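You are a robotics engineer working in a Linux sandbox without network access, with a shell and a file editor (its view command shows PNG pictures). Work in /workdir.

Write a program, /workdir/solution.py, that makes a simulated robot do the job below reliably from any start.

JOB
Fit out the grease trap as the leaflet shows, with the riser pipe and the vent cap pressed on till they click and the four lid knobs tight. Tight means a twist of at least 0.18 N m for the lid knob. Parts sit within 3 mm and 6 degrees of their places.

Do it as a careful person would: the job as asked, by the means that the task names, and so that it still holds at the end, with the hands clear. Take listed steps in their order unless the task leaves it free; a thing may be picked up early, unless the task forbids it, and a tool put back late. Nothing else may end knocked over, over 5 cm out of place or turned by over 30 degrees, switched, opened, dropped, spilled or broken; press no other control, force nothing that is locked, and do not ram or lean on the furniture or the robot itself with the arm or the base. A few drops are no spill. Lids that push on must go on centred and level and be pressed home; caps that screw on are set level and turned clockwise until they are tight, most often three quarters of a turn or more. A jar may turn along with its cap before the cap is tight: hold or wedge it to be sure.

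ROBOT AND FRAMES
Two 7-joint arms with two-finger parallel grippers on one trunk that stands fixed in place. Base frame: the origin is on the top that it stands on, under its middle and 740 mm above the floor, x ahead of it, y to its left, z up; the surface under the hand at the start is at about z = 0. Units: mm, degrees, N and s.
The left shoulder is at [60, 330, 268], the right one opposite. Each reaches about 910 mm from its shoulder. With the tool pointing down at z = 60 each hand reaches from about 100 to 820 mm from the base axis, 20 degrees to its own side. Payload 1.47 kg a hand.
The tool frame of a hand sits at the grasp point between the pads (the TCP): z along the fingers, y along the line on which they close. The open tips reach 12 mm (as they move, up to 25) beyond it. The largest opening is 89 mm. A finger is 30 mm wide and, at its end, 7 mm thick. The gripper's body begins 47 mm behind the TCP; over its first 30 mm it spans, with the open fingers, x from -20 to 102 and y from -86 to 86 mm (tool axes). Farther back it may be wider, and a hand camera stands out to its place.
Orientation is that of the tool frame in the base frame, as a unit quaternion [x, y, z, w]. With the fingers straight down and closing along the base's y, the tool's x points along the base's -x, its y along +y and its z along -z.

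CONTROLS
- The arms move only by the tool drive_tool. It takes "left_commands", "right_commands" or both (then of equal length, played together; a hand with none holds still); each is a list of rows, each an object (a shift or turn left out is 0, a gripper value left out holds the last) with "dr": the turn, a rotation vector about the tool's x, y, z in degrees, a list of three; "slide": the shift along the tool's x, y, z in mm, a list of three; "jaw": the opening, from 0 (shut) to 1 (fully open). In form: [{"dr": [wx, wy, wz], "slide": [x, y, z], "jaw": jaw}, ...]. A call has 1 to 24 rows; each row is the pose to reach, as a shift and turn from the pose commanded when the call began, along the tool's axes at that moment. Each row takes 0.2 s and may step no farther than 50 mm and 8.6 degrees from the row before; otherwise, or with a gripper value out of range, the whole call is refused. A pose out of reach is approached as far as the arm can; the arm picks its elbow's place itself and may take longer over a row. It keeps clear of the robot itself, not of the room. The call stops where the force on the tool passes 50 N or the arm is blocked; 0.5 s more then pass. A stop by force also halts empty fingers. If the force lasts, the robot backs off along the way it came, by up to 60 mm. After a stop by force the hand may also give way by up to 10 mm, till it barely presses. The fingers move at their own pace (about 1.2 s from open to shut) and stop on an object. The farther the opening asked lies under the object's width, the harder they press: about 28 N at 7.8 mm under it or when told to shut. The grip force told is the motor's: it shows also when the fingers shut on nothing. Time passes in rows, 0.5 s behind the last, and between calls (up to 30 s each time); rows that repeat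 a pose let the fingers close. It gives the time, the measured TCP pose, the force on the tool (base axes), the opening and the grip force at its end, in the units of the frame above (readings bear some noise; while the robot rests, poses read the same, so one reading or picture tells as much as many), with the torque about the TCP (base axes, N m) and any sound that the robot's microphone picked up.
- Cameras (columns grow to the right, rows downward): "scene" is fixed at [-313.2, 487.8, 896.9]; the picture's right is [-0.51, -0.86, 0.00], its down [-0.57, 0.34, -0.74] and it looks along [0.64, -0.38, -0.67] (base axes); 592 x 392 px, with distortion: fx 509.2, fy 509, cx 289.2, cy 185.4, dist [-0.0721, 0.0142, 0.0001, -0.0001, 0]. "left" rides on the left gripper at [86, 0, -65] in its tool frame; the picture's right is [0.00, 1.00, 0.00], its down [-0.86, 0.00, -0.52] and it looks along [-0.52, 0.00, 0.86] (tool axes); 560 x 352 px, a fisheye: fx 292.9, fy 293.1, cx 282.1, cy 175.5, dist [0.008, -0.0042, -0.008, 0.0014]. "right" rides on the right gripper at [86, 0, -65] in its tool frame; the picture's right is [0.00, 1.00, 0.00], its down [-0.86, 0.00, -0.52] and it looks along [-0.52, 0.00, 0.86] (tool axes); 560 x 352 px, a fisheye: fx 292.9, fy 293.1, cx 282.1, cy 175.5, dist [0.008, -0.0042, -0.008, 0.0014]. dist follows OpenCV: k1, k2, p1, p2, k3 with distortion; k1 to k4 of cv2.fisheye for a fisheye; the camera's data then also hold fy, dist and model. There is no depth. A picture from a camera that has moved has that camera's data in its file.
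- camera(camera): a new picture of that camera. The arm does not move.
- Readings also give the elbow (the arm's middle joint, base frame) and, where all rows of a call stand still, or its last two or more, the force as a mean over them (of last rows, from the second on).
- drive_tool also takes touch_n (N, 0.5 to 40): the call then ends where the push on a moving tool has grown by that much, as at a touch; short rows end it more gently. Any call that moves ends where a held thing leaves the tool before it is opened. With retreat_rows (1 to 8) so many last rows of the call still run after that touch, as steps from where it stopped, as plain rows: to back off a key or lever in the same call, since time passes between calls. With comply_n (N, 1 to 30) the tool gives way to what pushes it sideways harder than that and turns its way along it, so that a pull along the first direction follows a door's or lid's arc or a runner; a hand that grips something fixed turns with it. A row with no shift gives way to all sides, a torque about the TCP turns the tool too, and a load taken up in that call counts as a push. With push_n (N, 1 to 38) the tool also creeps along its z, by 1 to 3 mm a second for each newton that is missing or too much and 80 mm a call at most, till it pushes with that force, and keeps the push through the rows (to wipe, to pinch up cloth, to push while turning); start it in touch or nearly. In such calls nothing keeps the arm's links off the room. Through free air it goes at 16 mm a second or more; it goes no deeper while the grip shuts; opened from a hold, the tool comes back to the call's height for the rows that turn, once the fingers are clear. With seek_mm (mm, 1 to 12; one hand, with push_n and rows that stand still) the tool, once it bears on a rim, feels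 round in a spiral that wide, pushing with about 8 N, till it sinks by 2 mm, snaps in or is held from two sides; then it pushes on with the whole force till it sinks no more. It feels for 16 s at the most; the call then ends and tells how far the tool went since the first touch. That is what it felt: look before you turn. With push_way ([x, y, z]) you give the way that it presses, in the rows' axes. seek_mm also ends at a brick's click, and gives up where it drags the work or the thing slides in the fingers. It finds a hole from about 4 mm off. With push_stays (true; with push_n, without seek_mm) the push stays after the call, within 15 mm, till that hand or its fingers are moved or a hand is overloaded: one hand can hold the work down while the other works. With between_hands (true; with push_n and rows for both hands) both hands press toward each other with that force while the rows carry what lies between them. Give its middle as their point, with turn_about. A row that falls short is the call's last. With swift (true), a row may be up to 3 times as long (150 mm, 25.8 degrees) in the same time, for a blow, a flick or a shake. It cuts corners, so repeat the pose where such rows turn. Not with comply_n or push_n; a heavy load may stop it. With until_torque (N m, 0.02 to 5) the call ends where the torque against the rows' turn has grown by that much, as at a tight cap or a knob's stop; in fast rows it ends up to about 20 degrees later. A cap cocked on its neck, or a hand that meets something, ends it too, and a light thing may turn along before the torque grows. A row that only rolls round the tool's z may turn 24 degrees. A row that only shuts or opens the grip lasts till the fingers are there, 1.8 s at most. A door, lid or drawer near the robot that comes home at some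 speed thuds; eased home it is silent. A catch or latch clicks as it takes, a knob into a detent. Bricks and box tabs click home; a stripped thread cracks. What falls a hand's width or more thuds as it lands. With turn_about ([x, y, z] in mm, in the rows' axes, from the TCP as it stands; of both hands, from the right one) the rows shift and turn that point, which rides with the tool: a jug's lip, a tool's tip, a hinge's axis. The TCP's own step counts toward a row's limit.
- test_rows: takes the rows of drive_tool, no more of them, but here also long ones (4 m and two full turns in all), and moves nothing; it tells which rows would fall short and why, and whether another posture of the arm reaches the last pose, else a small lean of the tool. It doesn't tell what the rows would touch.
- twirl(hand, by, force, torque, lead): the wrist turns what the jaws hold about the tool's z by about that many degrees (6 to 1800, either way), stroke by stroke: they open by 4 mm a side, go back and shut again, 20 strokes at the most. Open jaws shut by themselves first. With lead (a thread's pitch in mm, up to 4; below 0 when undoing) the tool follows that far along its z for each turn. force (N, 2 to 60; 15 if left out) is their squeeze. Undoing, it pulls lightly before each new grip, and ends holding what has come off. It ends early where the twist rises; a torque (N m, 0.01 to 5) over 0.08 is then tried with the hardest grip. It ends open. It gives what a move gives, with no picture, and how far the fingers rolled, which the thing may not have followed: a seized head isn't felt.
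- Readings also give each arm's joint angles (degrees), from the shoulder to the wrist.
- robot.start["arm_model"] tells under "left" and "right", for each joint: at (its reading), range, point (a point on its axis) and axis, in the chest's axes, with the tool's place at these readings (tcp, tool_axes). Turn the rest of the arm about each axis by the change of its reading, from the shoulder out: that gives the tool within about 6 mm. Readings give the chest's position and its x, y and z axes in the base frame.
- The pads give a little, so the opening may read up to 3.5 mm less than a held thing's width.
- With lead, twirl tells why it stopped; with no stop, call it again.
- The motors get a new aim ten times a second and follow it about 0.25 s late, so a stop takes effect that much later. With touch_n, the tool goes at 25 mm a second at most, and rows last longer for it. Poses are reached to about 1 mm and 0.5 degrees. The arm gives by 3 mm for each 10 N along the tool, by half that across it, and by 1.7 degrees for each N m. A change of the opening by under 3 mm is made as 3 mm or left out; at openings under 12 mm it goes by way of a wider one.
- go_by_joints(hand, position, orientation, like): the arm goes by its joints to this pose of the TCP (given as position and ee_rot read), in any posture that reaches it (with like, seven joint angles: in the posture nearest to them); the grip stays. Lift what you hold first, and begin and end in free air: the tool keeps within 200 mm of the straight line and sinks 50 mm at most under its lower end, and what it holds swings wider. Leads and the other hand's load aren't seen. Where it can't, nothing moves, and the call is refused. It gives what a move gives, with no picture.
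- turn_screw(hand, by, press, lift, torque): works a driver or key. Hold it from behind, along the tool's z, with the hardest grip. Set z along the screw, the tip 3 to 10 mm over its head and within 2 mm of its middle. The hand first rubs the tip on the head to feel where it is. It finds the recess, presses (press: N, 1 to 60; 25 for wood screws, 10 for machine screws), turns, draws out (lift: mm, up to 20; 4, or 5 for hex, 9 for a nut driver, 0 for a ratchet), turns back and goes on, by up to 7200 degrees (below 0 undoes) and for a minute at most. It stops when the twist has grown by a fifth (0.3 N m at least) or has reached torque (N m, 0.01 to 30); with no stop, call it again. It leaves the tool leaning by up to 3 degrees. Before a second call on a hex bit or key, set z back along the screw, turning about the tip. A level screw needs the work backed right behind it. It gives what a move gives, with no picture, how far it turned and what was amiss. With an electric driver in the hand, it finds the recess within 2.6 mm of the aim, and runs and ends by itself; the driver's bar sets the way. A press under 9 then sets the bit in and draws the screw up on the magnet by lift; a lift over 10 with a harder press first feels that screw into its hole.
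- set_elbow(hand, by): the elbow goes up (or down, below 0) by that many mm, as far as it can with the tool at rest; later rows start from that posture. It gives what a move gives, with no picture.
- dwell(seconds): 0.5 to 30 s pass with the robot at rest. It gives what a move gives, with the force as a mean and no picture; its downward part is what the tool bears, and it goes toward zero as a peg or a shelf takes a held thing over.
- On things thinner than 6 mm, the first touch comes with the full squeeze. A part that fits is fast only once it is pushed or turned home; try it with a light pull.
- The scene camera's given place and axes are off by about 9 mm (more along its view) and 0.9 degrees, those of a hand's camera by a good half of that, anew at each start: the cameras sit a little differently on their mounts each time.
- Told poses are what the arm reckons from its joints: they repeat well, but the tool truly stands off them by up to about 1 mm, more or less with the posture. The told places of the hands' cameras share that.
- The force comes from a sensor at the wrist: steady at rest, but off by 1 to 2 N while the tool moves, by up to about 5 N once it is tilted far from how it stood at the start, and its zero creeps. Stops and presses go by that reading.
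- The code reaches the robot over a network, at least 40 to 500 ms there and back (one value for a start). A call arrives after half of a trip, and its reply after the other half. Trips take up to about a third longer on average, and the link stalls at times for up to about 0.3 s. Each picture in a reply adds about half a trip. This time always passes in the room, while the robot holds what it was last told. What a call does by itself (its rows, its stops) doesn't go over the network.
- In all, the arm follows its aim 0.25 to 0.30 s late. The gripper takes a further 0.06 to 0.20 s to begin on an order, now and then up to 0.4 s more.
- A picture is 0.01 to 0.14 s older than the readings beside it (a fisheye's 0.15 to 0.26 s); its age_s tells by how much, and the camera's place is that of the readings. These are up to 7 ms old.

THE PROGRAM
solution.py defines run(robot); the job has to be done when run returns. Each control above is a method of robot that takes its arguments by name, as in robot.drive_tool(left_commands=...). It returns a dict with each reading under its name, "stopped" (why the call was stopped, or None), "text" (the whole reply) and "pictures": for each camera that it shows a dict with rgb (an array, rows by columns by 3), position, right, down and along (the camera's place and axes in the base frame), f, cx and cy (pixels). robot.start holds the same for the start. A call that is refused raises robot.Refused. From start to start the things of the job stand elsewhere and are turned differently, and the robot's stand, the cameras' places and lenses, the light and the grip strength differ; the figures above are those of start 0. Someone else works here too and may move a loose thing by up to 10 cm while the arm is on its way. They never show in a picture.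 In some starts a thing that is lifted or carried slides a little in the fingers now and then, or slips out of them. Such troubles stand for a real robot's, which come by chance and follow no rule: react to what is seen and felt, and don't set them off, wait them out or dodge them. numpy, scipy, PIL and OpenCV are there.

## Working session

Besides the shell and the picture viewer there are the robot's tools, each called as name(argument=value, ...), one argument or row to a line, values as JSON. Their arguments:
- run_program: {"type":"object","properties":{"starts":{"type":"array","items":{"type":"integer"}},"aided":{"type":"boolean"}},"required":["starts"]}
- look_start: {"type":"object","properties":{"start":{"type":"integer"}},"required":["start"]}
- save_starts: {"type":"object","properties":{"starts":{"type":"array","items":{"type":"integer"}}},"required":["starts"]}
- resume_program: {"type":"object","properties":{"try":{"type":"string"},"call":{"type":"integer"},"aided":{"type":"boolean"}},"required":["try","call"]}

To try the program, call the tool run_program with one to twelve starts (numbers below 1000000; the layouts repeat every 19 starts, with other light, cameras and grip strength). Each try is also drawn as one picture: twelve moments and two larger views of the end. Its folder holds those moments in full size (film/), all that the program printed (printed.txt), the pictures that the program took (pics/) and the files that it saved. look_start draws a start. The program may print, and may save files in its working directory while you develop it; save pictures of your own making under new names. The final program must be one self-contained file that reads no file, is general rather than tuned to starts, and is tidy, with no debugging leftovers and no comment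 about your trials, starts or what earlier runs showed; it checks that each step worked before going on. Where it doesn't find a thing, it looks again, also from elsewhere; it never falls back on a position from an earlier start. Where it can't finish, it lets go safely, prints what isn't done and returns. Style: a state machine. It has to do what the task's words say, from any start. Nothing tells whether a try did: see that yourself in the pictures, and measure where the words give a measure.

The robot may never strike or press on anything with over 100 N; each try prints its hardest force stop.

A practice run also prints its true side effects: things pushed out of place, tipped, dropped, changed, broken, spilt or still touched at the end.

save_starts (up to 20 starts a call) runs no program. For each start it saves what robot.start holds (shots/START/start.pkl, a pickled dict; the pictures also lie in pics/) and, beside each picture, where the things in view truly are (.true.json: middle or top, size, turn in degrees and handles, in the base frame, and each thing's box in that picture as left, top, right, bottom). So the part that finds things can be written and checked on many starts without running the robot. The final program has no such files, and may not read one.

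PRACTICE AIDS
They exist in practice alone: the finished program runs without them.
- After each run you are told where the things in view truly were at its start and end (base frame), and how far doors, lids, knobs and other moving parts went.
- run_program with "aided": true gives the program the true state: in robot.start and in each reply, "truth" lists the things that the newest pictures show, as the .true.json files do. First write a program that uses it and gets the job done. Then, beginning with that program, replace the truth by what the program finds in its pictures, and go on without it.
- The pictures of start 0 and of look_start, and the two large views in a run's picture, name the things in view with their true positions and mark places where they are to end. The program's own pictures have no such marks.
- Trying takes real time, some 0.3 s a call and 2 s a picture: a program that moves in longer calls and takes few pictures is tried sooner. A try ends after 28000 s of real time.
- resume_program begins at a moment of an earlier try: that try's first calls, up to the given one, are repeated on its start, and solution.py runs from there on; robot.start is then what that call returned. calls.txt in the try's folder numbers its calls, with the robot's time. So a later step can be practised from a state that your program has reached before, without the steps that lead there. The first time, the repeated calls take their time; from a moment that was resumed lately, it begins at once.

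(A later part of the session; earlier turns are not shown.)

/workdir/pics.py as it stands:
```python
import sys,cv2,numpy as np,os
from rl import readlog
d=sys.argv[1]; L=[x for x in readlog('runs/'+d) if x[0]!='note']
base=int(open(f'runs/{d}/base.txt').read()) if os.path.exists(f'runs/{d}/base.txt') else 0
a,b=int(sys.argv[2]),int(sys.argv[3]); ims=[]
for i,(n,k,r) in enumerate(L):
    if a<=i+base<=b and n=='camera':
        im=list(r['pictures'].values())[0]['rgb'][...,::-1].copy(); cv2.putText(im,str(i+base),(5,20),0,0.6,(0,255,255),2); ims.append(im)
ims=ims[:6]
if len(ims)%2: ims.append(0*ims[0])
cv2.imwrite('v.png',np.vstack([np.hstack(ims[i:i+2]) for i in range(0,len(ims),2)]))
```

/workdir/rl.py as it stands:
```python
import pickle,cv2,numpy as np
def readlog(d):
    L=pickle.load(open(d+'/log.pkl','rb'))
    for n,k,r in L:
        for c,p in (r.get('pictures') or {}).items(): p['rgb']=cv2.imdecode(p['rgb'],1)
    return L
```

run_program(
  starts=[115,116,117,118,119,122,123,125,126,128,129,130],
)

```text
start 115: the program ran to its end; ended at 1484 s after 544 calls; force stops 0; side effects: none; picture: runs/042_start115/film.png
truly, at the start (base frame, mm): grease trap tank middle [335.0, 240.0, 67.0], turned -90.0 degrees; inlet baffle middle [396.0, 645.0, 59.0], turned -78.0 degrees; outlet baffle middle [407.0, 596.0, 57.0], turned -78.0 degrees; strainer basket middle [430.0, 509.0, 59.0], turned -78.0 degrees; trap lid middle [286.0, -107.0, 38.0], turned -24.0 degrees; riser pipe middle [256.0, 762.0, 19.0], turned 91.0 degrees; lid knob middle [35.0, 551.0, 10.0], turned 61.0 degrees; lid knob middle [153.0, 724.0, 10.0], turned 64.0 degrees; lid knob middle [274.0, 499.0, 18.0], turned -71.0 degrees; lid knob middle [287.0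, 701.0, 10.0], turned -167.0 degrees; vent cap middle [280.0, 571.0, 18.0], turned -93.0 degrees; leaflet middle [613.0, 207.0, 133.0], turned -91.0 degrees; trap lid board middle [344.0, -72.0, 9.0], turned -85.0 degrees
truly, at the end (base frame, mm): grease trap tank middle [335.0, 240.0, 67.0], turned -90.0 degrees; trap lid middle [335.0, 241.0, 138.0], turned -90.0 degrees; lid knob middle [420.0, 140.0, 131.0], turned 23.0 degrees; lid knob middle [420.0, 340.0, 131.0], turned -21.0 degrees; lid knob middle [250.0, 340.0, 131.0], turned 81.0 degrees; lid knob middle [250.0, 140.0, 131.0], turned -33.0 degrees; vent cap middle [335.0, 151.0, 134.0], turned 178.0 degrees
truly, parts that move: cream trial tile slides from 0 (shut) to 4 (open) mm: 0 at the start, 0 to 0 on the way, 0 at the end; green trial tile slides from 0 (shut) to 4 (open) mm: 0 at the start, 0 to 0 on the way, 0 at the end
The grease trap is fitted out.

start 116: the program ran to its end; ended at 1803 s after 628 calls; force stops 0; side effects: none; picture: runs/042_start116/film.png
truly, at the start (base frame, mm): grease trap tank middle [285.0, -210.0, 67.0], turned -90.0 degrees; inlet baffle middle [347.0, 195.0, 59.0], turned -78.0 degrees; outlet baffle middle [357.0, 146.0, 57.0], turned -78.0 degrees; strainer basket middle [380.0, 59.0, 59.0], turned -78.0 degrees; trap lid middle [262.0, -589.0, 38.0], turned -3.0 degrees; riser pipe middle [137.0, -68.0, 19.0], turned -81.0 degrees; lid knob middle [298.0, 23.0, 18.0], turned -172.0 degrees; lid knob middle [174.0, 112.0, 18.0], turned 48.0 degrees; lid knob middle [166.0, 270.0, 10.0], turned 96.0 degrees; lid knob middle [45.0, 228.0, 10.0], turned -79.0 degrees; vent cap middle [271.0, 81.0, 18.0], turned 56.0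 degrees; leaflet middle [557.0, -232.0, 133.0], turned -89.0 degrees; trap parts board middle [305.0, 100.0, 17.0], turned -78.0 degrees
truly, at the end (base frame, mm): grease trap tank middle [285.0, -210.0, 67.0], turned -90.0 degrees; trap lid middle [284.0, -210.0, 138.0], turned -90.0 degrees; lid knob middle [200.0, -310.0, 131.0], turned 102.0 degrees; lid knob middle [200.0, -110.0, 131.0], turned -91.0 degrees; lid knob middle [370.0, -310.0, 131.0], turned -22.0 degrees; lid knob middle [370.0, -110.0, 131.0], turned -145.0 degrees; vent cap middle [284.0, -300.0, 134.0], turned 26.0 degrees; orange work t-shirt middle [262.0, -818.0, 44.0], its own corners (two of the hem, then the upper outer ends) [[270.0, -912.0, 3.0], [244.0, -808.0, 2.0], [391.0, -899.0, 12.0], [202.0, -887.0, 1.0]], the middle of its top edge [294.0, -708.0, 5.0], 12% lying open
truly, parts that move: tile snapper lever turns from 0 (shut) to 55 (open) degrees: -0 at the start, -0 to -0 on the way, -0 at the end; snapper wheel stem slides from 0 (shut) to 4 (open) mm: -0 at the start, -0 to -0 on the way, -0 at the end; snapper scoring wheel turns from 0 (shut) to 360 (open) degrees: 0 at the start, 0 to 0 on the way, 0 at the end; snapper scoring carriage slides from 0 (shut) to 270 (open) mm: -0 at the start, -0 to -0 on the way, -0 at the end
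Setback in PICK: the riser is no longer where it was
A view was left out: there is no clear way for the left hand
The grease trap is fitted out.

start 117: the program ran to its end; ended at 1852 s after 576 calls; force stops 0; side effects: none; picture: runs/042_start117/film.png
truly, at the start (base frame, mm): grease trap tank middle [335.0, -160.0, 67.0], turned -90.0 degrees; inlet baffle middle [396.0, 245.0, 59.0], turned -78.0 degrees; outlet baffle middle [407.0, 196.0, 57.0], turned -78.0 degrees; strainer basket middle [212.0, 300.0, 55.0], turned 61.0 degrees; trap lid middle [308.0, -507.0, 38.0], turned 87.0 degrees; riser pipe middle [478.0, 150.0, 27.0], turned -122.0 degrees; lid knob middle [322.0, 375.0, 10.0], turned 112.0 degrees; lid knob middle [233.0, 181.0, 18.0], turned 117.0 degrees; lid knob middle [457.0, 76.0, 18.0], turned 52.0 degrees; lid knob middle [338.0, 22.0, 18.0], turned -6.0 degrees; vent cap middle [304.0, 102.0, 18.0], turned -31.0 degrees; leaflet middle [607.0, -167.0, 133.0], turned -91.0 degrees; trap parts board middle [355.0, 150.0, 17.0], turned -78.0 degrees; snapper wheel stem middle [928.0, -275.0, 169.0], slid to -0.0 (shut 0.0, open 4.0); trap lid board middle [324.0, -494.0, 9.0], turned -87.0 degrees; snapper scoring wheel middle [928.0, -275.0, 154.0], turned to -0.0 degrees (shut 0.0, open 360.0)
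truly, at the end (base frame, mm): grease trap tank middle [335.0, -160.0, 67.0], turned -90.0 degrees; trap lid middle [336.0, -160.0, 138.0], turned -90.0 degrees; lid knob middle [420.0, -60.0, 131.0], turned 87.0 degrees; lid knob middle [250.0, -60.0, 131.0], turned 99.0 degrees; lid knob middle [420.0, -260.0, 131.0], turned 20.0 degrees; lid knob middle [250.0, -260.0, 131.0], turned -56.0 degrees; vent cap middle [336.0, -250.0, 134.0], turned -1.0 degrees
truly, parts that move: snapper wheel stem slides from 0 (shut) to 4 (open) mm: -0 at the start, -0 to -0 on the way, -0 at the end; snapper scoring wheel turns from 0 (shut) to 360 (open) degrees: -0 at the start, -0 to -0 on the way, -0 at the end; tile snapper lever turns from 0 (shut) to 55 (open) degrees: -0 at the start, -0 to -0 on the way, -0 at the end; snapper scoring carriage slides from 0 (shut) to 270 (open) mm: 0 at the start, 0 to 0 on the way, 0 at the end
The grease trap is fitted out.

start 118: the program ran to its end; ended at 1756 s after 601 calls; force stops 0; side effects: none; picture: runs/042_start118/film.png
truly, at the start (base frame, mm): grease trap tank middle [285.0, -210.0, 67.0], turned -90.0 degrees; inlet baffle middle [347.0, 195.0, 59.0], turned -78.0 degrees; outlet baffle middle [357.0, 146.0, 57.0], turned -78.0 degrees; strainer basket middle [380.0, 59.0, 59.0], turned -78.0 degrees; trap lid middle [275.0, -533.0, 38.0], turned -132.0 degrees; riser pipe middle [418.0, -74.0, 19.0], turned -4.0 degrees; lid knob middle [210.0, -37.0, 18.0], turned -16.0 degrees; lid knob middle [75.0, 228.0, 10.0], turned 94.0 degrees; lid knob middle [233.0, 279.0, 10.0], turned -134.0 degrees; lid knob middle [36.0, -116.0, 10.0], turned -44.0 degrees; vent cap middle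 [242.0, 93.0, 18.0], turned -84.0 degrees; leaflet middle [560.0, -213.0, 133.0], turned -90.0 degrees; trap lid board middle [304.0, -512.0, 9.0], turned -82.0 degrees; trap parts board middle [305.0, 100.0, 17.0], turned -78.0 degrees
truly, at the end (base frame, mm): grease trap tank middle [285.0, -210.0, 67.0], turned -90.0 degrees; trap lid middle [285.0, -211.0, 138.0], turned -90.0 degrees; lid knob middle [200.0, -110.0, 131.0], turned -6.0 degrees; lid knob middle [370.0, -110.0, 131.0], turned -6.0 degrees; lid knob middle [370.0, -310.0, 131.0], turned 114.0 degrees; lid knob middle [200.0, -310.0, 131.0], turned 5.0 degrees; vent cap middle [285.0, -301.0, 134.0], turned -174.0 degrees; orange work t-shirt middle [262.0, -818.0, 44.0], its own corners (two of the hem, then the upper outer ends) [[270.0, -912.0, 3.0], [244.0, -808.0, 2.0], [391.0, -899.0, 12.0], [202.0, -887.0, 1.0]], the middle of its top edge [294.0, -708.0, 5.0], 12% lying open
truly, parts that move: tile snapper lever turns from 0 (shut) to 55 (open) degrees: -0 at the start, -0 to -0 on the way, -0 at the end
A view was left out: there is no clear way for the left hand
The grease trap is fitted out.

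start 119: the program ran to its end; ended at 2005 s after 625 calls; force stops 0; side effects: none; picture: runs/042_start119/film.png
truly, at the start (base frame, mm): grease trap tank middle [285.0, -210.0, 67.0], turned -90.0 degrees; inlet baffle middle [346.0, 195.0, 59.0], turned -78.0 degrees; outlet baffle middle [357.0, 146.0, 57.0], turned -78.0 degrees; strainer basket middle [380.0, 59.0, 59.0], turned -78.0 degrees; trap lid middle [219.0, -584.0, 37.0], turned 1.0 degrees; riser pipe middle [114.0, 180.0, 23.0], turned 55.0 degrees; lid knob middle [179.0, 60.0, 18.0], turned 82.0 degrees; lid knob middle [214.0, 205.0, 18.0], turned 18.0 degrees; lid knob middle [18.0, -96.0, 10.0], turned 42.0 degrees; lid knob middle [182.0, 300.0, 10.0], turned 166.0 degrees; vent cap middle [247.0, 97.0, 18.0], turned -78.0 degrees; leaflet middle [553.0, -210.0, 133.0], turned -90.0 degrees; trap parts board middle [305.0, 100.0, 17.0], turned -78.0 degrees; trap lid board middle [286.0, -540.0, 9.0], turned -82.0 degrees
truly, at the end (base frame, mm): grease trap tank middle [285.0, -210.0, 67.0], turned -90.0 degrees; trap lid middle [286.0, -211.0, 138.0], turned -90.0 degrees; lid knob middle [200.0, -110.0, 131.0], turned -69.0 degrees; lid knob middle [200.0, -310.0, 131.0], turned 33.0 degrees; lid knob middle [370.0, -110.0, 131.0], turned -155.0 degrees; lid knob middle [370.0, -310.0, 131.0], turned 41.0 degrees; vent cap middle [286.0, -301.0, 134.0], turned -168.0 degrees; orange work t-shirt middle [262.0, -818.0, 44.0], its own corners (two of the hem, then the upper outer ends) [[270.0, -912.0, 3.0], [244.0, -808.0, 2.0], [391.0, -899.0, 12.0], [203.0, -887.0, 1.0]], the middle of its top edge [294.0, -708.0, 5.0], 12% lying open
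truly, parts that move: tile snapper lever turns from 0 (shut) to 55 (open) degrees: -0 at the start, -0 to -0 on the way, -0 at the end; snapper scoring carriage slides from 0 (shut) to 270 (open) mm: 0 at the start, 0 to 0 on the way, 0 at the end
Setback in PICK: the knob slipped out of the fingers
The grease trap is fitted out.

start 122: the program ran to its end; ended at 2348 s after 856 calls; force stops 0; side effects: none; picture: runs/042_start122/film.png
truly, at the start (base frame, mm): grease trap tank middle [335.0, -160.0, 67.0], turned -90.0 degrees; inlet baffle middle [397.0, 245.0, 59.0], turned -78.0 degrees; outlet baffle middle [407.0, 196.0, 57.0], turned -78.0 degrees; strainer basket middle [460.0, 112.0, 59.0], turned -175.0 degrees; trap lid middle [328.0, -492.0, 38.0], turned 4.0 degrees; riser pipe middle [327.0, 38.0, 27.0], turned -46.0 degrees; lid knob middle [434.0, 366.0, 10.0], turned 58.0 degrees; lid knob middle [16.0, 128.0, 10.0], turned -112.0 degrees; lid knob middle [259.0, 218.0, 18.0], turned 103.0 degrees; lid knob middle [339.0, 317.0, 10.0], turned -110.0 degrees; vent cap middle [332.0, 116.0, 18.0], turned 7.0 degrees; leaflet middle [612.0, -161.0, 133.0], turned -88.0 degrees; trap parts board middle [355.0, 150.0, 17.0], turned -78.0 degrees
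truly, at the end (base frame, mm): grease trap tank middle [335.0, -160.0, 67.0], turned -90.0 degrees; trap lid middle [335.0, -161.0, 138.0], turned -90.0 degrees; lid knob middle [250.0, -260.0, 131.0], turned -52.0 degrees; lid knob middle [420.0, -260.0, 131.0], turned 163.0 degrees; lid knob middle [250.0, -60.0, 131.0], turned 60.0 degrees; lid knob middle [420.0, -60.0, 131.0], turned -177.0 degrees; vent cap middle [335.0, -251.0, 134.0], turned -37.0 degrees
truly, parts that move: tile snapper lever turns from 0 (shut) to 55 (open) degrees: -0 at the start, -0 to -0 on the way, -0 at the end; snapper wheel stem slides from 0 (shut) to 4 (open) mm: -0 at the start, -0 to -0 on the way, -0 at the end; snapper scoring wheel turns from 0 (shut) to 360 (open) degrees: 0 at the start, 0 to 0 on the way, 0 at the end; snapper scoring carriage slides from 0 (shut) to 270 (open) mm: 0 at the start, 0 to 0 on the way, 0 at the end
Setback in PICK: the lid slipped out of the fingers
Setback in PICK: the knob slipped out of the fingers
A view was left out: there is no clear way for the right hand
Setback in PICK: the knob is no longer where it was
Setback in PICK: the knob is no longer where it was
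Setback in SET_DOWN: there is no clear way for the left hand
Setback in SET_DOWN: there is no clear way for the left hand
Setback in SET_DOWN: there is no clear way for the left hand
The grease trap is fitted out.

start 123: the program ran to its end; ended at 1728 s after 552 calls; force stops 0; side effects: none; picture: runs/042_start123/film.png
truly, at the start (base frame, mm): grease trap tank middle [335.0, -160.0, 67.0], turned -90.0 degrees; inlet baffle middle [396.0, 245.0, 59.0], turned -78.0 degrees; outlet baffle middle [407.0, 196.0, 57.0], turned -78.0 degrees; strainer basket middle [430.0, 109.0, 59.0], turned -78.0 degrees; trap lid middle [306.0, -492.0, 38.0], turned 14.0 degrees; riser pipe middle [277.0, 347.0, 19.0], turned 121.0 degrees; lid knob middle [347.0, 66.0, 18.0], turned 55.0 degrees; lid knob middle [154.0, 238.0, 10.0], turned 100.0 degrees; lid knob middle [562.0, 232.0, 10.0], turned -53.0 degrees; lid knob middle [178.0, 30.0, 10.0], turned -1.0 degrees; vent cap middle [297.0, 147.0, 18.0], turned -78.0 degrees; trap parts board middle [355.0, 150.0, 17.0], turned -78.0 degrees; leaflet middle [606.0, -183.0, 133.0], turned -90.0 degrees
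truly, at the end (base frame, mm): grease trap tank middle [335.0, -160.0, 67.0], turned -90.0 degrees; trap lid middle [335.0, -159.0, 138.0], turned -90.0 degrees; lid knob middle [420.0, -260.0, 131.0], turned -69.0 degrees; lid knob middle [420.0, -60.0, 131.0], turned -112.0 degrees; lid knob middle [250.0, -60.0, 131.0], turned 36.0 degrees; vent cap middle [334.0, -249.0, 134.0], turned -108.0 degrees
truly, parts that move: green trial tile slides from 0 (shut) to 4 (open) mm: 0 at the start, 0 to 0 on the way, 0 at the end; snapper scoring carriage slides from 0 (shut) to 270 (open) mm: -0 at the start, -0 to -0 on the way, -0 at the end
Setback in VERIFY: the basket is not seen to sit right
The grease trap is fitted out.

start 125: the program ran to its end; ended at 1623 s after 543 calls; force stops 0; side effects: none; picture: runs/042_start125/film.png
truly, at the start (base frame, mm): grease trap tank middle [335.0, -210.0, 67.0], turned -90.0 degrees; inlet baffle middle [396.0, 195.0, 59.0], turned -78.0 degrees; outlet baffle middle [407.0, 146.0, 57.0], turned -78.0 degrees; strainer basket middle [430.0, 59.0, 59.0], turned -78.0 degrees; trap lid middle [297.0, -555.0, 38.0], turned -172.0 degrees; riser pipe middle [96.0, -65.0, 19.0], turned 99.0 degrees; lid knob middle [463.0, -67.0, 10.0], turned -26.0 degrees; lid knob middle [497.0, 279.0, 10.0], turned -15.0 degrees; lid knob middle [187.0, 254.0, 10.0], turned -10.0 degrees; lid knob middle [105.0, 174.0, 10.0], turned -178.0 degrees; vent cap middle [305.0, 60.0, 18.0], turned -89.0 degrees; trap parts board middle [355.0, 100.0, 17.0], turned -78.0 degrees; leaflet middle [603.0, -210.0, 133.0], turned -90.0 degrees; trap lid board middle [310.0, -520.0, 9.0], turned -80.0 degrees
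truly, at the end (base frame, mm): grease trap tank middle [335.0, -210.0, 67.0], turned -90.0 degrees; trap lid middle [336.0, -210.0, 138.0], turned -90.0 degrees; lid knob middle [250.0, -310.0, 131.0], turned -40.0 degrees; lid knob middle [250.0, -110.0, 131.0], turned 168.0 degrees; lid knob middle [420.0, -310.0, 131.0], turned -178.0 degrees; lid knob middle [420.0, -110.0, 131.0], turned 137.0 degrees; vent cap middle [335.0, -300.0, 134.0], turned -163.0 degrees
truly, parts that move: snapper wheel stem slides from 0 (shut) to 4 (open) mm: -0 at the start, -0 to -0 on the way, -0 at the end; tile snapper lever turns from 0 (shut) to 55 (open) degrees: -0 at the start, -0 to -0 on the way, -0 at the end
The grease trap is fitted out.

start 126: the program ran to its end; ended at 1673 s after 567 calls; force stops 0; side effects: none; picture: runs/042_start126/film.png
truly, at the start (base frame, mm): grease trap tank middle [310.0, -92.0, 67.0], turned 179.0 degrees; inlet baffle middle [397.0, 345.0, 59.0], turned -78.0 degrees; outlet baffle middle [407.0, 296.0, 57.0], turned -78.0 degrees; strainer basket middle [431.0, 209.0, 59.0], turned -78.0 degrees; trap lid middle [332.0, -424.0, 38.0], turned -174.0 degrees; riser pipe middle [271.0, 298.0, 27.0], turned -49.0 degrees; lid knob middle [206.0, 309.0, 18.0], turned -70.0 degrees; lid knob middle [433.0, 76.0, 10.0], turned 161.0 degrees; lid knob middle [348.0, 72.0, 10.0], turned 2.0 degrees; lid knob middle [373.0, 445.0, 10.0], turned -100.0 degrees; vent cap middle [297.0, 247.0, 18.0], turned -78.0 degrees; leaflet middle [603.0, -60.0, 133.0], turned -90.0 degrees; trap parts board middle [356.0, 250.0, 17.0], turned -78.0 degrees; trap lid board middle [363.0, -419.0, 9.0], turned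 -90.0 degrees
truly, at the end (base frame, mm): grease trap tank middle [310.0, -92.0, 67.0], turned 179.0 degrees; trap lid middle [309.0, -92.0, 138.0], turned 179.0 degrees; lid knob middle [211.0, -5.0, 131.0], turned -163.0 degrees; lid knob middle [411.0, -9.0, 131.0], turned -37.0 degrees; lid knob middle [408.0, -179.0, 131.0], turned 44.0 degrees; lid knob middle [208.0, -175.0, 131.0], turned 157.0 degrees; vent cap middle [219.0, -90.0, 134.0], turned -155.0 degrees
truly, parts that move: tile snapper lever turns from 0 (shut) to 55 (open) degrees: -0 at the start, -0 to -0 on the way, -0 at the end; green trial tile slides from 0 (shut) to 4 (open) mm: 0 at the start, 0 to 0 on the way, 0 at the end
Setback in INSERT: the outlet baffle did not go in
The grease trap is fitted out.

start 128: the program ran to its end; ended at 1681 s after 575 calls; force stops 0; side effects: none; picture: runs/042_start128/film.png
truly, at the start (base frame, mm): grease trap tank middle [335.0, -10.0, 67.0], turned -90.0 degrees; inlet baffle middle [394.0, 398.0, 59.0], turned -79.0 degrees; outlet baffle middle [404.0, 349.0, 57.0], turned -79.0 degrees; strainer basket middle [475.0, 283.0, 59.0], turned -88.0 degrees; trap lid middle [295.0, -374.0, 38.0], turned -171.0 degrees; riser pipe middle [305.0, 207.0, 27.0], turned -88.0 degrees; lid knob middle [455.0, 526.0, 10.0], turned -25.0 degrees; lid knob middle [251.0, 182.0, 18.0], turned 99.0 degrees; lid knob middle [157.0, 468.0, 10.0], turned 97.0 degrees; lid knob middle [250.0, 389.0, 18.0], turned -177.0 degrees; vent cap middle [287.0, 295.0, 18.0], turned -156.0 degrees; leaflet middle [612.0, -11.0, 133.0], turned -88.0 degrees; trap parts board middle [352.0, 303.0, 17.0], turned -79.0 degrees
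truly, at the end (base frame, mm): grease trap tank middle [335.0, -10.0, 67.0], turned -90.0 degrees; trap lid middle [334.0, -10.0, 138.0], turned -90.0 degrees; lid knob middle [420.0, -110.0, 131.0], turned -153.0 degrees; lid knob middle [250.0, 90.0, 131.0], turned -144.0 degrees; lid knob middle [250.0, -110.0, 131.0], turned -153.0 degrees; lid knob middle [420.0, 90.0, 131.0], turned -96.0 degrees; vent cap middle [334.0, -100.0, 134.0], turned 159.0 degrees
truly, parts that move: tile snapper lever turns from 0 (shut) to 55 (open) degrees: -0 at the start, -0 to -0 on the way, -0 at the end; green trial tile slides from 0 (shut) to 4 (open) mm: 0 at the start, 0 to 0 on the way, 0 at the end; cream trial tile slides from 0 (shut) to 4 (open) mm: 0 at the start, 0 to 0 on the way, 0 at the end; snapper wheel stem slides from 0 (shut) to 4 (open) mm: -0 at the start, -0 to -0 on the way, -0 at the end; snapper scoring wheel turns from 0 (shut) to 360 (open) degrees: 0 at the start, 0 to 0 on the way, 0 at the end; snapper scoring carriage slides from 0 (shut) to 270 (open) mm: -0 at the start, -0 to -0 on the way, -0 at the end
Setback in PICK: the knob slipped out of the fingers
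The grease trap is fitted out.

start 129: the program ran to its end; ended at 1715 s after 576 calls; force stops 0; side effects: none; picture: runs/042_start129/film.png
truly, at the start (base frame, mm): grease trap tank middle [335.0, -160.0, 67.0], turned -90.0 degrees; inlet baffle middle [397.0, 245.0, 59.0], turned -78.0 degrees; outlet baffle middle [407.0, 196.0, 57.0], turned -78.0 degrees; strainer basket middle [430.0, 109.0, 59.0], turned -78.0 degrees; trap lid middle [313.0, -496.0, 38.0], turned -4.0 degrees; riser pipe middle [316.0, 23.0, 27.0], turned -163.0 degrees; lid knob middle [336.0, 364.0, 10.0], turned -114.0 degrees; lid knob middle [194.0, 216.0, 18.0], turned 143.0 degrees; lid knob middle [42.0, 199.0, 10.0], turned 56.0 degrees; lid knob middle [283.0, 356.0, 10.0], turned -131.0 degrees; vent cap middle [297.0, 147.0, 18.0], turned -78.0 degrees; trap parts board middle [355.0, 150.0, 17.0], turned -78.0 degrees; leaflet middle [605.0, -172.0, 133.0], turned -91.0 degrees
truly, at the end (base frame, mm): grease trap tank middle [335.0, -160.0, 67.0], turned -90.0 degrees; trap lid middle [336.0, -161.0, 138.0], turned -90.0 degrees; lid knob middle [250.0, -260.0, 131.0], turned 151.0 degrees; lid knob middle [420.0, -260.0, 131.0], turned 16.0 degrees; lid knob middle [250.0, -60.0, 131.0], turned -103.0 degrees; lid knob middle [420.0, -60.0, 131.0], turned 117.0 degrees; vent cap middle [336.0, -251.0, 134.0], turned -107.0 degrees
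truly, parts that move: snapper wheel stem slides from 0 (shut) to 4 (open) mm: -0 at the start, -0 to -0 on the way, -0 at the end; snapper scoring wheel turns from 0 (shut) to 360 (open) degrees: 0 at the start, 0 to 0 on the way, 0 at the end; snapper scoring carriage slides from 0 (shut) to 270 (open) mm: 0 at the start, 0 to 0 on the way, 0 at the end
Setback in PICK: the basket is no longer where it was
The grease trap is fitted out.

start 130: the program ran to its end; ended at 1713 s after 576 calls; force stops 0; side effects: none; picture: runs/042_start130/film.png
truly, at the start (base frame, mm): grease trap tank middle [285.0, -210.0, 67.0], turned -90.0 degrees; inlet baffle middle [347.0, 195.0, 59.0], turned -78.0 degrees; outlet baffle middle [357.0, 146.0, 57.0], turned -78.0 degrees; strainer basket middle [380.0, 59.0, 59.0], turned -78.0 degrees; trap lid middle [235.0, -556.0, 38.0], turned -166.0 degrees; riser pipe middle [217.0, 277.0, 19.0], turned -43.0 degrees; lid knob middle [359.0, 297.0, 10.0], turned -157.0 degrees; lid knob middle [95.0, 236.0, 10.0], turned 111.0 degrees; lid knob middle [262.0, -28.0, 18.0], turned -132.0 degrees; lid knob middle [135.0, -68.0, 10.0], turned 12.0 degrees; vent cap middle [273.0, 73.0, 18.0], turned -160.0 degrees; leaflet middle [553.0, -210.0, 133.0], turned -90.0 degrees; trap parts board middle [305.0, 100.0, 17.0], turned -78.0 degrees; trap lid board middle [265.0, -541.0, 9.0], turned -80.0 degrees
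truly, at the end (base frame, mm): grease trap tank middle [285.0, -210.0, 67.0], turned -90.0 degrees; trap lid middle [285.0, -211.0, 138.0], turned -90.0 degrees; lid knob middle [200.0, -310.0, 131.0], turned -1.0 degrees; lid knob middle [370.0, -110.0, 131.0], turned -4.0 degrees; lid knob middle [370.0, -310.0, 131.0], turned -132.0 degrees; lid knob middle [200.0, -110.0, 131.0], turned 95.0 degrees; vent cap middle [285.0, -301.0, 134.0], turned 109.0 degrees; orange work t-shirt middle [262.0, -818.0, 44.0], its own corners (two of the hem, then the upper outer ends) [[270.0, -912.0, 3.0], [244.0, -808.0, 2.0], [391.0, -899.0, 12.0], [202.0, -887.0, 1.0]], the middle of its top edge [294.0, -708.0, 5.0], 12% lying open
truly, parts that move: tile snapper lever turns from 0 (shut) to 55 (open) degrees: -0 at the start, -0 to -0 on the way, -0 at the end; snapper scoring carriage slides from 0 (shut) to 270 (open) mm: -0 at the start, -0 to -0 on the way, -0 at the end
A view was left out: there is no clear way for the left hand
The grease trap is fitted out.
```

```bash
cd /workdir; grep -nE "verify knob|twirl|Setback" runs/042_start123/trace.txt | cut -c1-170; echo; grep -n -B8 -A8 "not seen to sit right" runs/042_start123/trace.txt | cut -c1-200; echo; grep -n -B12 -A22 "did not go in" runs/042_start126/trace.txt | cut -c1-220
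```

```text
113:Setback in VERIFY: the basket is not seen to sit right
156:   328 twirl right (True, (5.1), (-13.2)) []
157:   330 twirl right [False, True] []
161:   339 verify knob (array([ 0.08, -0.6 ,  0.75]), 2.1, 0.0) 
184:   386 twirl left (True, (2.3), (-111.6)) []
185:   388 twirl left [True, True] []
189:   397 verify knob (array([-0.75, -0.25,  0.41]), 2.2, 0.0) 
208:   435 twirl left (True, (1.6), (-3.7)) []
209:   437 twirl left [True, True] []
213:   446 verify knob (array([-0.73, -1.72,  0.81]), 0.6, 0.0) 
236:   490 twirl left (True, (2.2), (-28.4)) []
237:   492 twirl left [True, True] []
241:   501 verify knob (array([ 1.45, -1.29, -0.53]), 2.9, 0.0) 

105-   224 refit tank (0.6, 1.0, 1.4) at [ 334.6 -158.4   67. ] t0.0
106-   228 load basket [(0.66, [-0.1, -0.1, 0.1, -0.0, 0.0, 0.2]), (0.68, [-0.1, -0.0, 0.2, -0.2, 0.3, 0.1])] at [334.9 -72.  180.4] t0.1
107-   228 refit tank (0.55, 1.0, 1.0) at [ 334.7 -157.6   67. ] t0.0
108-   230 inserted left ((-0.9), array([-1. ,  0.9,  3.3])) 
109-[233 t564 cpu80] VERIFY basket
110-   239 refit tank (0.51, 0.73, 1.9) at [ 334.8 -159.5   67. ] t0.0
111-   239 refit basket (0.69, 0.87, 5.4) at [332.9 -72.   58.6] t1.1
112-   239 verify basket (array([-1.85,  1.44, -3.17]), 1.1, 0.0) 
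113:Setback in VERIFY: the basket is not seen to sit right
114-[239 t576 cpu80] RECOVER basket
115-[239 t576 cpu80] VERIFY basket
116-   248 refit tank (0.54, 0.68, 1.0) at [ 335.  -160.2   67. ] t0.0
117-   248 refit basket (0.69, 0.88, 3.2) at [334.1 -72.   60.8] t0.2
118-   248 verify basket (array([-1.  ,  2.15, -0.95]), 0.2, 0.0) 
119-[248 t597 cpu81] CHOOSE basket
120-[248 t597 cpu81] LOCATE lid
121-   254 inspect tank [(0.5, 0.65), (0.32, 0.66)] at [ 334.8 -159.7   67. ] t0.0

84-   173 refit outlet baffle (0.63, 1.0, 0.5) at [406.5 295.6  57. ] t0.0
85-   176 gripped left 12.1 
86-[178 t414 cpu76] INSERT outlet baffle
87-   181 load outlet baffle [(0.66, [-0.2, 0.5, 5.5, -0.0, 0.0, 0.2]), (0.67, [-0.3, 0.4, 5.5, 0.2, -0.1, 0.2])] at [259.5 -91.1 228.7] t0.4
88-   181 refit tank (0.7, 1.0, 1.3) at [309.9 -92.3  67. ] t0.0
89-   185 load outlet baffle [(0.65, [0.1, 0.1, -0.2, -0.0, -0.0, -0.1]), (0.67, [0.3, 0.0, -0.2, 0.2, 0.2, -0.0])] at [260.  -91.2 179.4] t0.2
90-   185 refit tank (0.7, 1.0, 0.7) at [310.4 -92.   67. ] t0.0
91-   187 inserted left ((3.3), array([-0.1, -0.4, -0.8])) 
92-   189 load outlet baffle [(0.48, [1.0, -0.0, 2.2, 0.0, -0.0, 0.3]), (0.59, [-11.5, -0.1, -3.5, 0.3, -14.0, -0.1])] at [ 260.2 -102.4   66.7] t14.0
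93-   189 refit tank (0.66, 1.0, 0.5) at [310.7 -92.1  67. ] t0.0
94-   190 eased left ((5.3), array([-0.2,  1.8,  8.8])) 
95-   191 eased left ((5.2), array([-0.8,  0.5,  8.7])) 
96:Setback in INSERT: the outlet baffle did not go in
97-[191 t442 cpu77] RECOVER outlet baffle
98-   plan outlet baffle left lean 0 w 12 cost 8.6 (1.5 5.6) op 31 23 seat+0 [261. -91.  13.] tilt 0
99-[193 t444 cpu77] INSERT outlet baffle
100-   196 load outlet baffle [(0.5, [-4.2, -0.0, 14.0, 0.0, 0.0, 0.1]), (0.65, [10.8, -0.0, 7.1, -0.1, 13.3, 0.3])] at [ 260.2 -103.3  229.8] t13.0
101-   196 refit tank (0.81, 1.0, 2.1) at [309.  -91.2  67. ] t0.0
102-   200 load outlet baffle [(0.6, [-0.1, -0.0, 0.1, -0.0, -0.0, 0.0]), (0.65, [0.8, 0.1, -0.2, -0.2, 0.9, 0.1])] at [259.  -90.7 179.3] t0.4
103-   200 refit tank (0.76, 1.0, 0.6) at [309.3 -91.   67. ] t0.0
104-   202 inserted left ((-0.6), array([ 0. , -0.2, -0.9])) 
105-[205 t469 cpu77] VERIFY outlet baffle
106-   211 refit tank (0.66, 1.0, 1.5) at [310.5 -91.5  67. ] t0.0
107-   211 refit outlet baffle (0.58, 0.99, 1.4) at [260.  -91.2  60.8] t0.3
108-   211 verify outlet baffle (array([-0.53, -0.59,  0.54]), 0.3, 0.0) 
109-[211 t479 cpu78] CHOOSE outlet baffle
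110-[211 t479 cpu78] LOCATE basket
111-   217 inspect basket [(0.5, 0.67), (0.39, 0.67)] at [430.3 209.3  58.5] t0.0
112-[217 t492 cpu80] PLAN basket
113-   plan basket left lean 0 w 12 cost 3.0 (1.4 1.6) op 31 23 seat+0 [396. -93.  13.] tilt 0
114-[217 t492 cpu80] PICK basket
115-   222 refit basket (0.69, 0.99, 1.2) at [430.8 209.9  58.5] t0.0
116-   225 gripped left 11.5 
117-[227 t518 cpu81] INSERT basket
118-   230 load basket [(0.65, [-0.7, 0.7, 4.3, 0.0, 0.0, 0.5]), (0.67, [-0.4, 0.5, 3.8, 0.2, -0.9, 0.4])] at [397.2 -94.  231.3] t0.1
```

View /workdir/runs/042_start123/film.png

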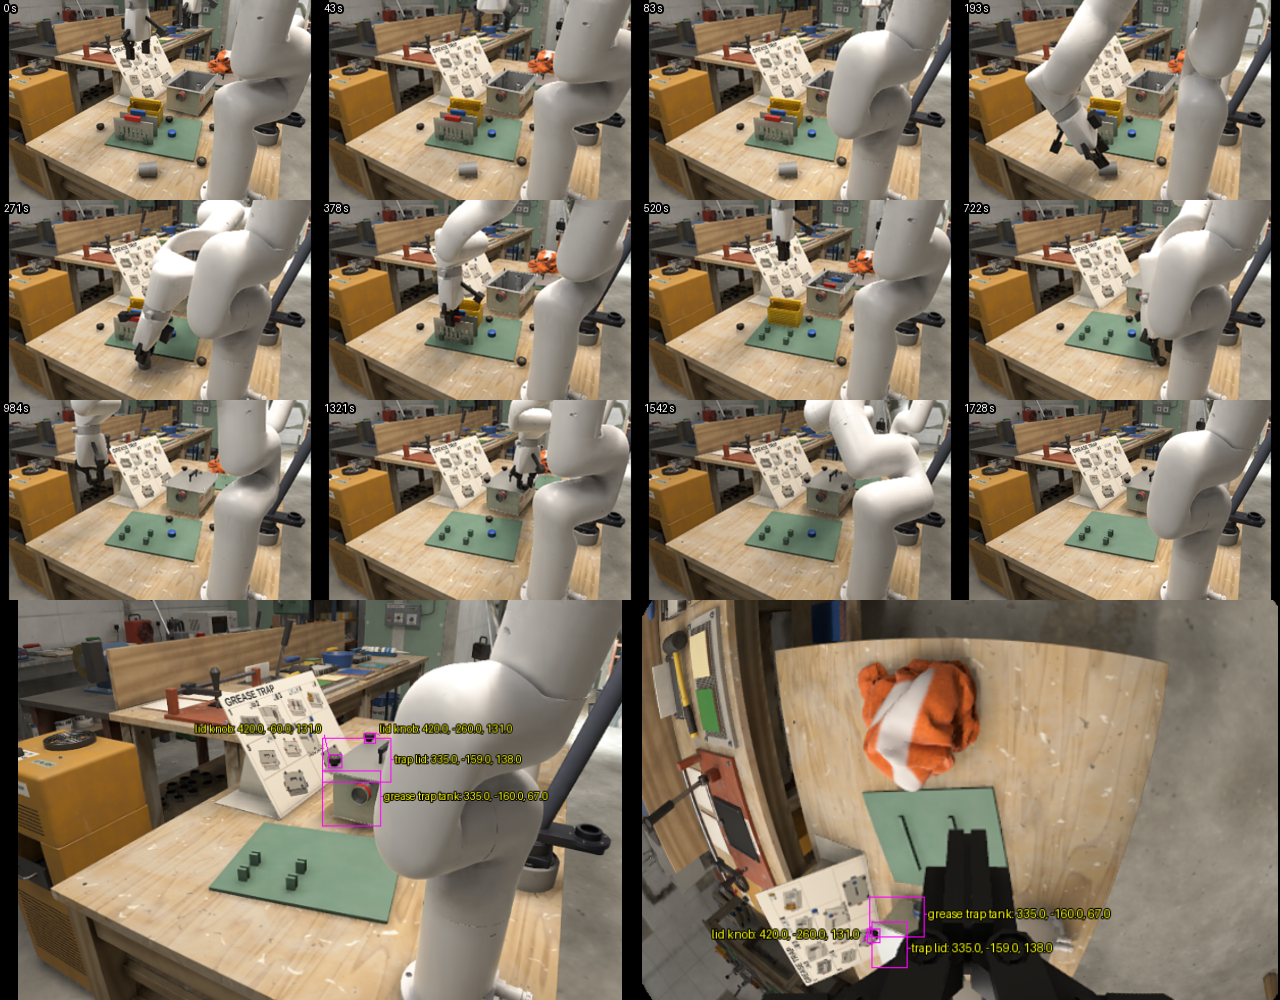

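```bash
cd /workdir; python3 pics.py 042_start123 530 552; grep -n "" runs/042_start122/trace.txt | sed -n '/lid slipped/,$p' | grep -vE "refit tank|twirl|twist" | cut -c1-190 | head -120
```

```text
140:Setback in PICK: the lid slipped out of the fingers
141:[280 t576 cpu143] RECOVER lid
142:[280 t576 cpu143] LOCATE lid
143:   286 inspect tank [(0.46, 0.58), (0.28, 0.59)] at [ 334.6 -160.5   67. ] t0.0
144:   286 way tank (2.9, (6.9)) at [ 334.6 -160.5   67. ] t0.0
145:   296 inspect lid [(0.69, 0.79), (0.47, 0.79), (0.14, 0.39), (0.13, 0.36)] at [ 325.8 -493.5   37.5] t0.0
146:   296 way lid (6.0, (6.0)) at [ 325.8 -493.5   37.8] t0.0
147:   302 inspect lid [(0.7, 0.78), (0.47, 0.79)] at [ 325.7 -493.5   37.5] t0.0
148:   302 way lid (4.0, (8.0)) at [ 325.7 -493.5   37.8] t0.0
149:[302 t618 cpu151] PLAN lid
150:   plan lid right lean 0 w 11 cost 3.1 (2.1 1.0) op 30 22 seat+0 [ 335. -160.  119.] tilt 0
151:[302 t618 cpu151] PICK lid
152:   307 refit lid (0.74, 1.0, 1.0) at [ 325.4 -494.3   37.8] t0.0
153:   307 way lid (1.4, (5.4)) at [ 325.4 -494.3   37.8] t0.0
154:   310 gripped right 11.6 
155:[312 t637 cpu151] INSERT lid
156:   315 load lid [(0.54, [-0.4, 0.5, 0.6, 0.0, -0.0, 0.1]), (0.54, [-0.4, 0.5, 0.6, -0.0, -0.0, 0.1])] at [ 333.7 -160.2  203.6] t0.0
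157:   319 load lid [(0.53, [-0.0, 0.0, 0.1, 0.0, -0.0, 0.0]), (0.53, [-0.0, -0.0, 0.1, -0.0, 0.0, 0.0])] at [ 334.5 -160.7  165.7] t0.0
158:   321 inserted right ((-0.5), array([-0.7, -0.3, -2. ])) 
159:[324 t652 cpu151] VERIFY lid
160:   330 refit lid (0.72, 1.0, 0.9) at [ 335.  -160.9  137.7] t0.1
161:   330 verify lid (array([ 0.47, -0.47,  0.17]), 0.1, 4.0) 
162:[330 t660 cpu152] CHOOSE lid
163:[330 t660 cpu152] LOCATE knob
164:   341 inspect knob [(0.48, 0.77), (0.34, 0.77)] at [ 16.1 128.4  10. ] t0.0
165:[341 t681 cpu153] PLAN knob
166:   plan knob right lean -15 w 27 cost 7.2 (2.1 3.0) op 46 38 seat+0 [ 419. -261.  125.] tilt 0
167:[341 t681 cpu163] PICK knob
168:   352 refit knob (0.66, 0.8, 0.4) at [ 16.5 128.5  10. ] t0.0
169:   355 gripped right 26.0 
170:Setback in PICK: the knob slipped out of the fingers
171:[356 t725 cpu163] RECOVER knob
172:[357 t727 cpu163] LOCATE knob
173:A view was left out: there is no clear way for the right hand
174:   367 inspect knob [(0.56, 0.7), (0.12, 0.24), (0.0, 0.03), (0.0, 0.0), (0.0, 0.0), (0.2, 0.41), (0.15, 0.32), (0.0, 0.0), (0.0, 0.0), (0.0, 0.0), (0.0, 0.0), ((0.03), 0.58), ((0.04), 0
175:   375 inspect knob [(0.4, 0.56), (0.07, 0.21), (0.24, 0.43)] at [ 34.4 178.2  10. ] t180.0
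176:[375 t771 cpu178] PLAN knob
177:   plan knob right lean 128 w 27 cost 25.8 (7.0 6.0) op 46 38 spot [146. 180.  22.] tilt 89
178:[375 t771 cpu234] PICK knob
179:   381 refit knob (0.26, 0.85, 0.9) at [ 35.2 178.4  10. ] t180.0
180:Setback in PICK: the knob is no longer where it was
181:[381 t818 cpu235] RECOVER knob
182:[382 t819 cpu235] LOCATE knob
183:   389 inspect knob [(0.41, 0.57), (0.06, 0.19), (0.32, 0.57)] at [ 34.5 178.   10. ] t180.0
184:[389 t831 cpu236] PLAN knob
185:[389 t831 cpu250] DRAG knob
186:   389 drag left (array([ 35.4 , 177.46,  48.75]), 30, array([ 31.82, -31.82,   0.  ])) 
187:   401 dragged left (array([ 66.9, 146.2,  48.6]), array([-2.7,  2.7,  8.8]), '') 
188:[403 t878 cpu250] LOCATE knob
189:   415 inspect knob [(0.45, 0.67), (0.19, 0.29), (0.38, 0.67), (0.0, 0.0), (0.0, 0.0), (0.02, 0.05), (0.03, 0.05), (0.0, 0.0), (0.0, 0.0), (0.22, 0.46), (0.09, 0.18), ((0.12), 0.09), ((0
190:   428 inspect knob [(0.3, 0.51), (0.02, 0.06), (0.29, 0.51)] at [ 66.9 146.6  10. ] t180.0
191:[428 t921 cpu256] PLAN knob
192:   plan knob right lean 128 w 27 cost 25.6 (6.8 6.0) op 46 38 spot [146. 120.  22.] tilt 89
193:[428 t921 cpu305] PICK knob
194:   433 refit knob (0.23, 0.85, 0.5) at [ 67.3 146.9  10. ] t180.0
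195:Setback in PICK: the knob is no longer where it was
196:[433 t964 cpu305] RECOVER knob
197:[434 t966 cpu305] LOCATE knob
198:   442 inspect knob [(0.31, 0.51), (0.02, 0.06), (0.29, 0.51)] at [ 67.  146.5  10. ] t180.0
199:[442 t976 cpu306] PLAN knob
200:   plan knob left lean 128 w 27 cost 26.4 (7.0 6.1) op 46 38 spot [146. 120.  22.] tilt 89
201:[442 t976 cpu350] PICK knob
202:   452 refit knob (0.34, 0.92, 0.8) at [ 67.2 147.3  10. ] t180.0
203:   455 gripped left 26.4 
204:[457 t1037 cpu350] SET_DOWN knob
205:   458 refused left (array([  18.,  -26.,   28.,  148.,   30.,  106., -163.]), array([ 40., -25.,   0., 145.,  23.,  90.,  34.])) 
206:   460 refused left (array([  24.,  -29.,   20.,  147.,   28.,  106., -113.]), array([ 40., -25.,   0., 145.,  23.,  90.,  34.])) 
207:   461 refused left (array([  24.,  -29.,   20.,  147.,   28.,  106., -113.]), array([ 28., -46.,  15., 167.,  27., 100., -77.])) 
208:Setback in SET_DOWN: there is no clear way for the left hand
209:[461 t1039 cpu350] RECOVER knob
210:   plan knob left lean 128 w 27 cost 26.8 (7.0 6.9) op 46 38 spot [ 67. 146.  20.] tilt 180
211:[461 t1039 cpu351] SET_DOWN knob
212:   464 load knob [(0.37, [0.5, 1.5, -0.1, 0.0, -0.0, -0.0]), (0.47, [0.4, 1.7, 0.0, 0.0, 2.0, -0.0])] at [ 67.2 148.4 195.4] t177.9
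213:   466 set down left 0.6 
214:[469 t1058 cpu351] LOCATE knob
215:   481 inspect knob [(0.39, 0.56), (0.32, 0.56)] at [ 66.4 145.   10. ] t180.0
216:[481 t1077 cpu352] PLAN knob
217:   plan knob left lean 128 w 27 cost 25.4 (6.1 6.1) op 46 38 spot [158.  60.  22.] tilt 89
218:[481 t1077 cpu397] PICK knob
219:   490 refit knob (0.38, 0.91, 1.3) at [ 66.7 146.1  10.6] t179.9
220:   493 gripped left 27.9 
221:[495 t1135 cpu397] SET_DOWN knob
222:   496 refused left (array([  17.,  -28.,   26.,  150.,   33.,  106., -160.]), array([ 46., -14.,   0., 137.,  27.,  86.,  38.])) 
223:   497 refused left (array([  17.,  -28.,   26.,  150.,   33.,  106., -160.]), array([ 39., -36.,   6., 160.,  28.,  89., -12.])) 
224:   498 refused left (array([  17.,  -28.,   26.,  150.,   33.,  106., -160.]), array([ 19., -36.,   6., 160.,  28.,  89., -12.])) 
225:Setback in SET_DOWN: there is no clear way for the left hand
226:[498 t1135 cpu398] RECOVER knob
227:   plan knob left lean 128 w 27 cost 24.9 (6.1 6.1) op 46 38 spot [ 66. 145.  21.] tilt 179
228:[498 t1135 cpu398] SET_DOWN knob
229:   501 load knob [(0.34, [0.1, -0.6, -0.0, 0.0, -0.0, -0.0]), (0.46, [-2.2, -0.1, 2.7, -0.0, 10.7, -0.0])] at [ 65.4 145.2 191.6] t169.2
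230:   503 set down left -0.6 
231:[506 t1153 cpu398] LOCATE knob
232:   518 inspect knob [(0.39, 0.55), (0.02, 0.06), (0.33, 0.55)] at [ 68.2 144.   10. ] t180.0
233:[518 t1174 cpu399] PLAN knob
234:   plan knob left lean 128 w 27 cost 23.5 (7.0 3.1) op 46 38 spot [256. 134.  30.] tilt 89
235:[518 t1174 cpu451] PICK knob
236:   528 refit knob (0.38, 0.91, 1.3) at [ 68.3 145.3  10. ] t179.8
237:   531 gripped left 27.9 
238:[533 t1236 cpu451] SET_DOWN knob
239:   534 refused left (array([  18.,  -25.,   28.,  147.,   30.,  106., -163.]), array([ 61.,  -8.,   0., 129., -17.,  93., -24.])) 
240:   535 refused left (array([  18.,  -25.,   28.,  147.,   30.,  106., -163.]), array([ 50., -30.,   7., 154.,  -5.,  94., -59.])) 
241:   536 refused left (array([  18.,  -25.,   28.,  147.,   30.,  106., -163.]), array([ 30., -30.,   7., 154.,  -5.,  94., -59.])) 
242:Setback in SET_DOWN: there is no clear way for the left hand
243:[536 t1236 cpu451] RECOVER knob
244:   plan knob left lean 128 w 27 cost 26.7 (7.0 6.9) op 46 38 spot [ 68. 144.  20.] tilt 179
245:[536 t1236 cpu451] SET_DOWN knob
246:   539 load knob [(0.38, [0.1, -0.5, 0.1, -0.0, -0.0, 0.0]), (0.46, [0.9, -0.4, -0.6, -0.0, -1.2, 0.0])] at [ 68.3 143.2 195.1] t179.6
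247:   541 set down left -0.2 
248:[544 t1254 cpu451] LOCATE knob
249:   557 inspect knob [(0.34, 0.54), (0.02, 0.06), (0.31, 0.54)] at [ 69.1 144.4  10. ] t180.0
250:[557 t1276 cpu452] PLAN knob
251:   plan knob left lean 128 w 27 cost 24.5 (8.0 3.1) op 46 38 spot [266. 144.  30.] tilt 89
252:[557 t1276 cpu503] PICK knob
253:   567 refit knob (0.35, 0.92, 0.5) at [ 68.7 144.8   9.7] t179.6
254:   570 gripped left 26.8 
255:[572 t1335 cpu503] SET_DOWN knob
256:   575 load knob [(0.4, [-0.1, -0.5, 0.5, -0.0, -0.0, -0.0]), (0.49, [-0.9, -0.0, 2.1, 0.0, 12.2, 0.0])] at [254.4 143.7 203.1] t102.2
257:   577 set down left 2.7 
258:[580 t1355 cpu503] LOCATE knob
259:   586 inspect knob [(0.45, 0.65), (0.29, 0.57)] at [254.7 139.5  21.5] t90.0
```

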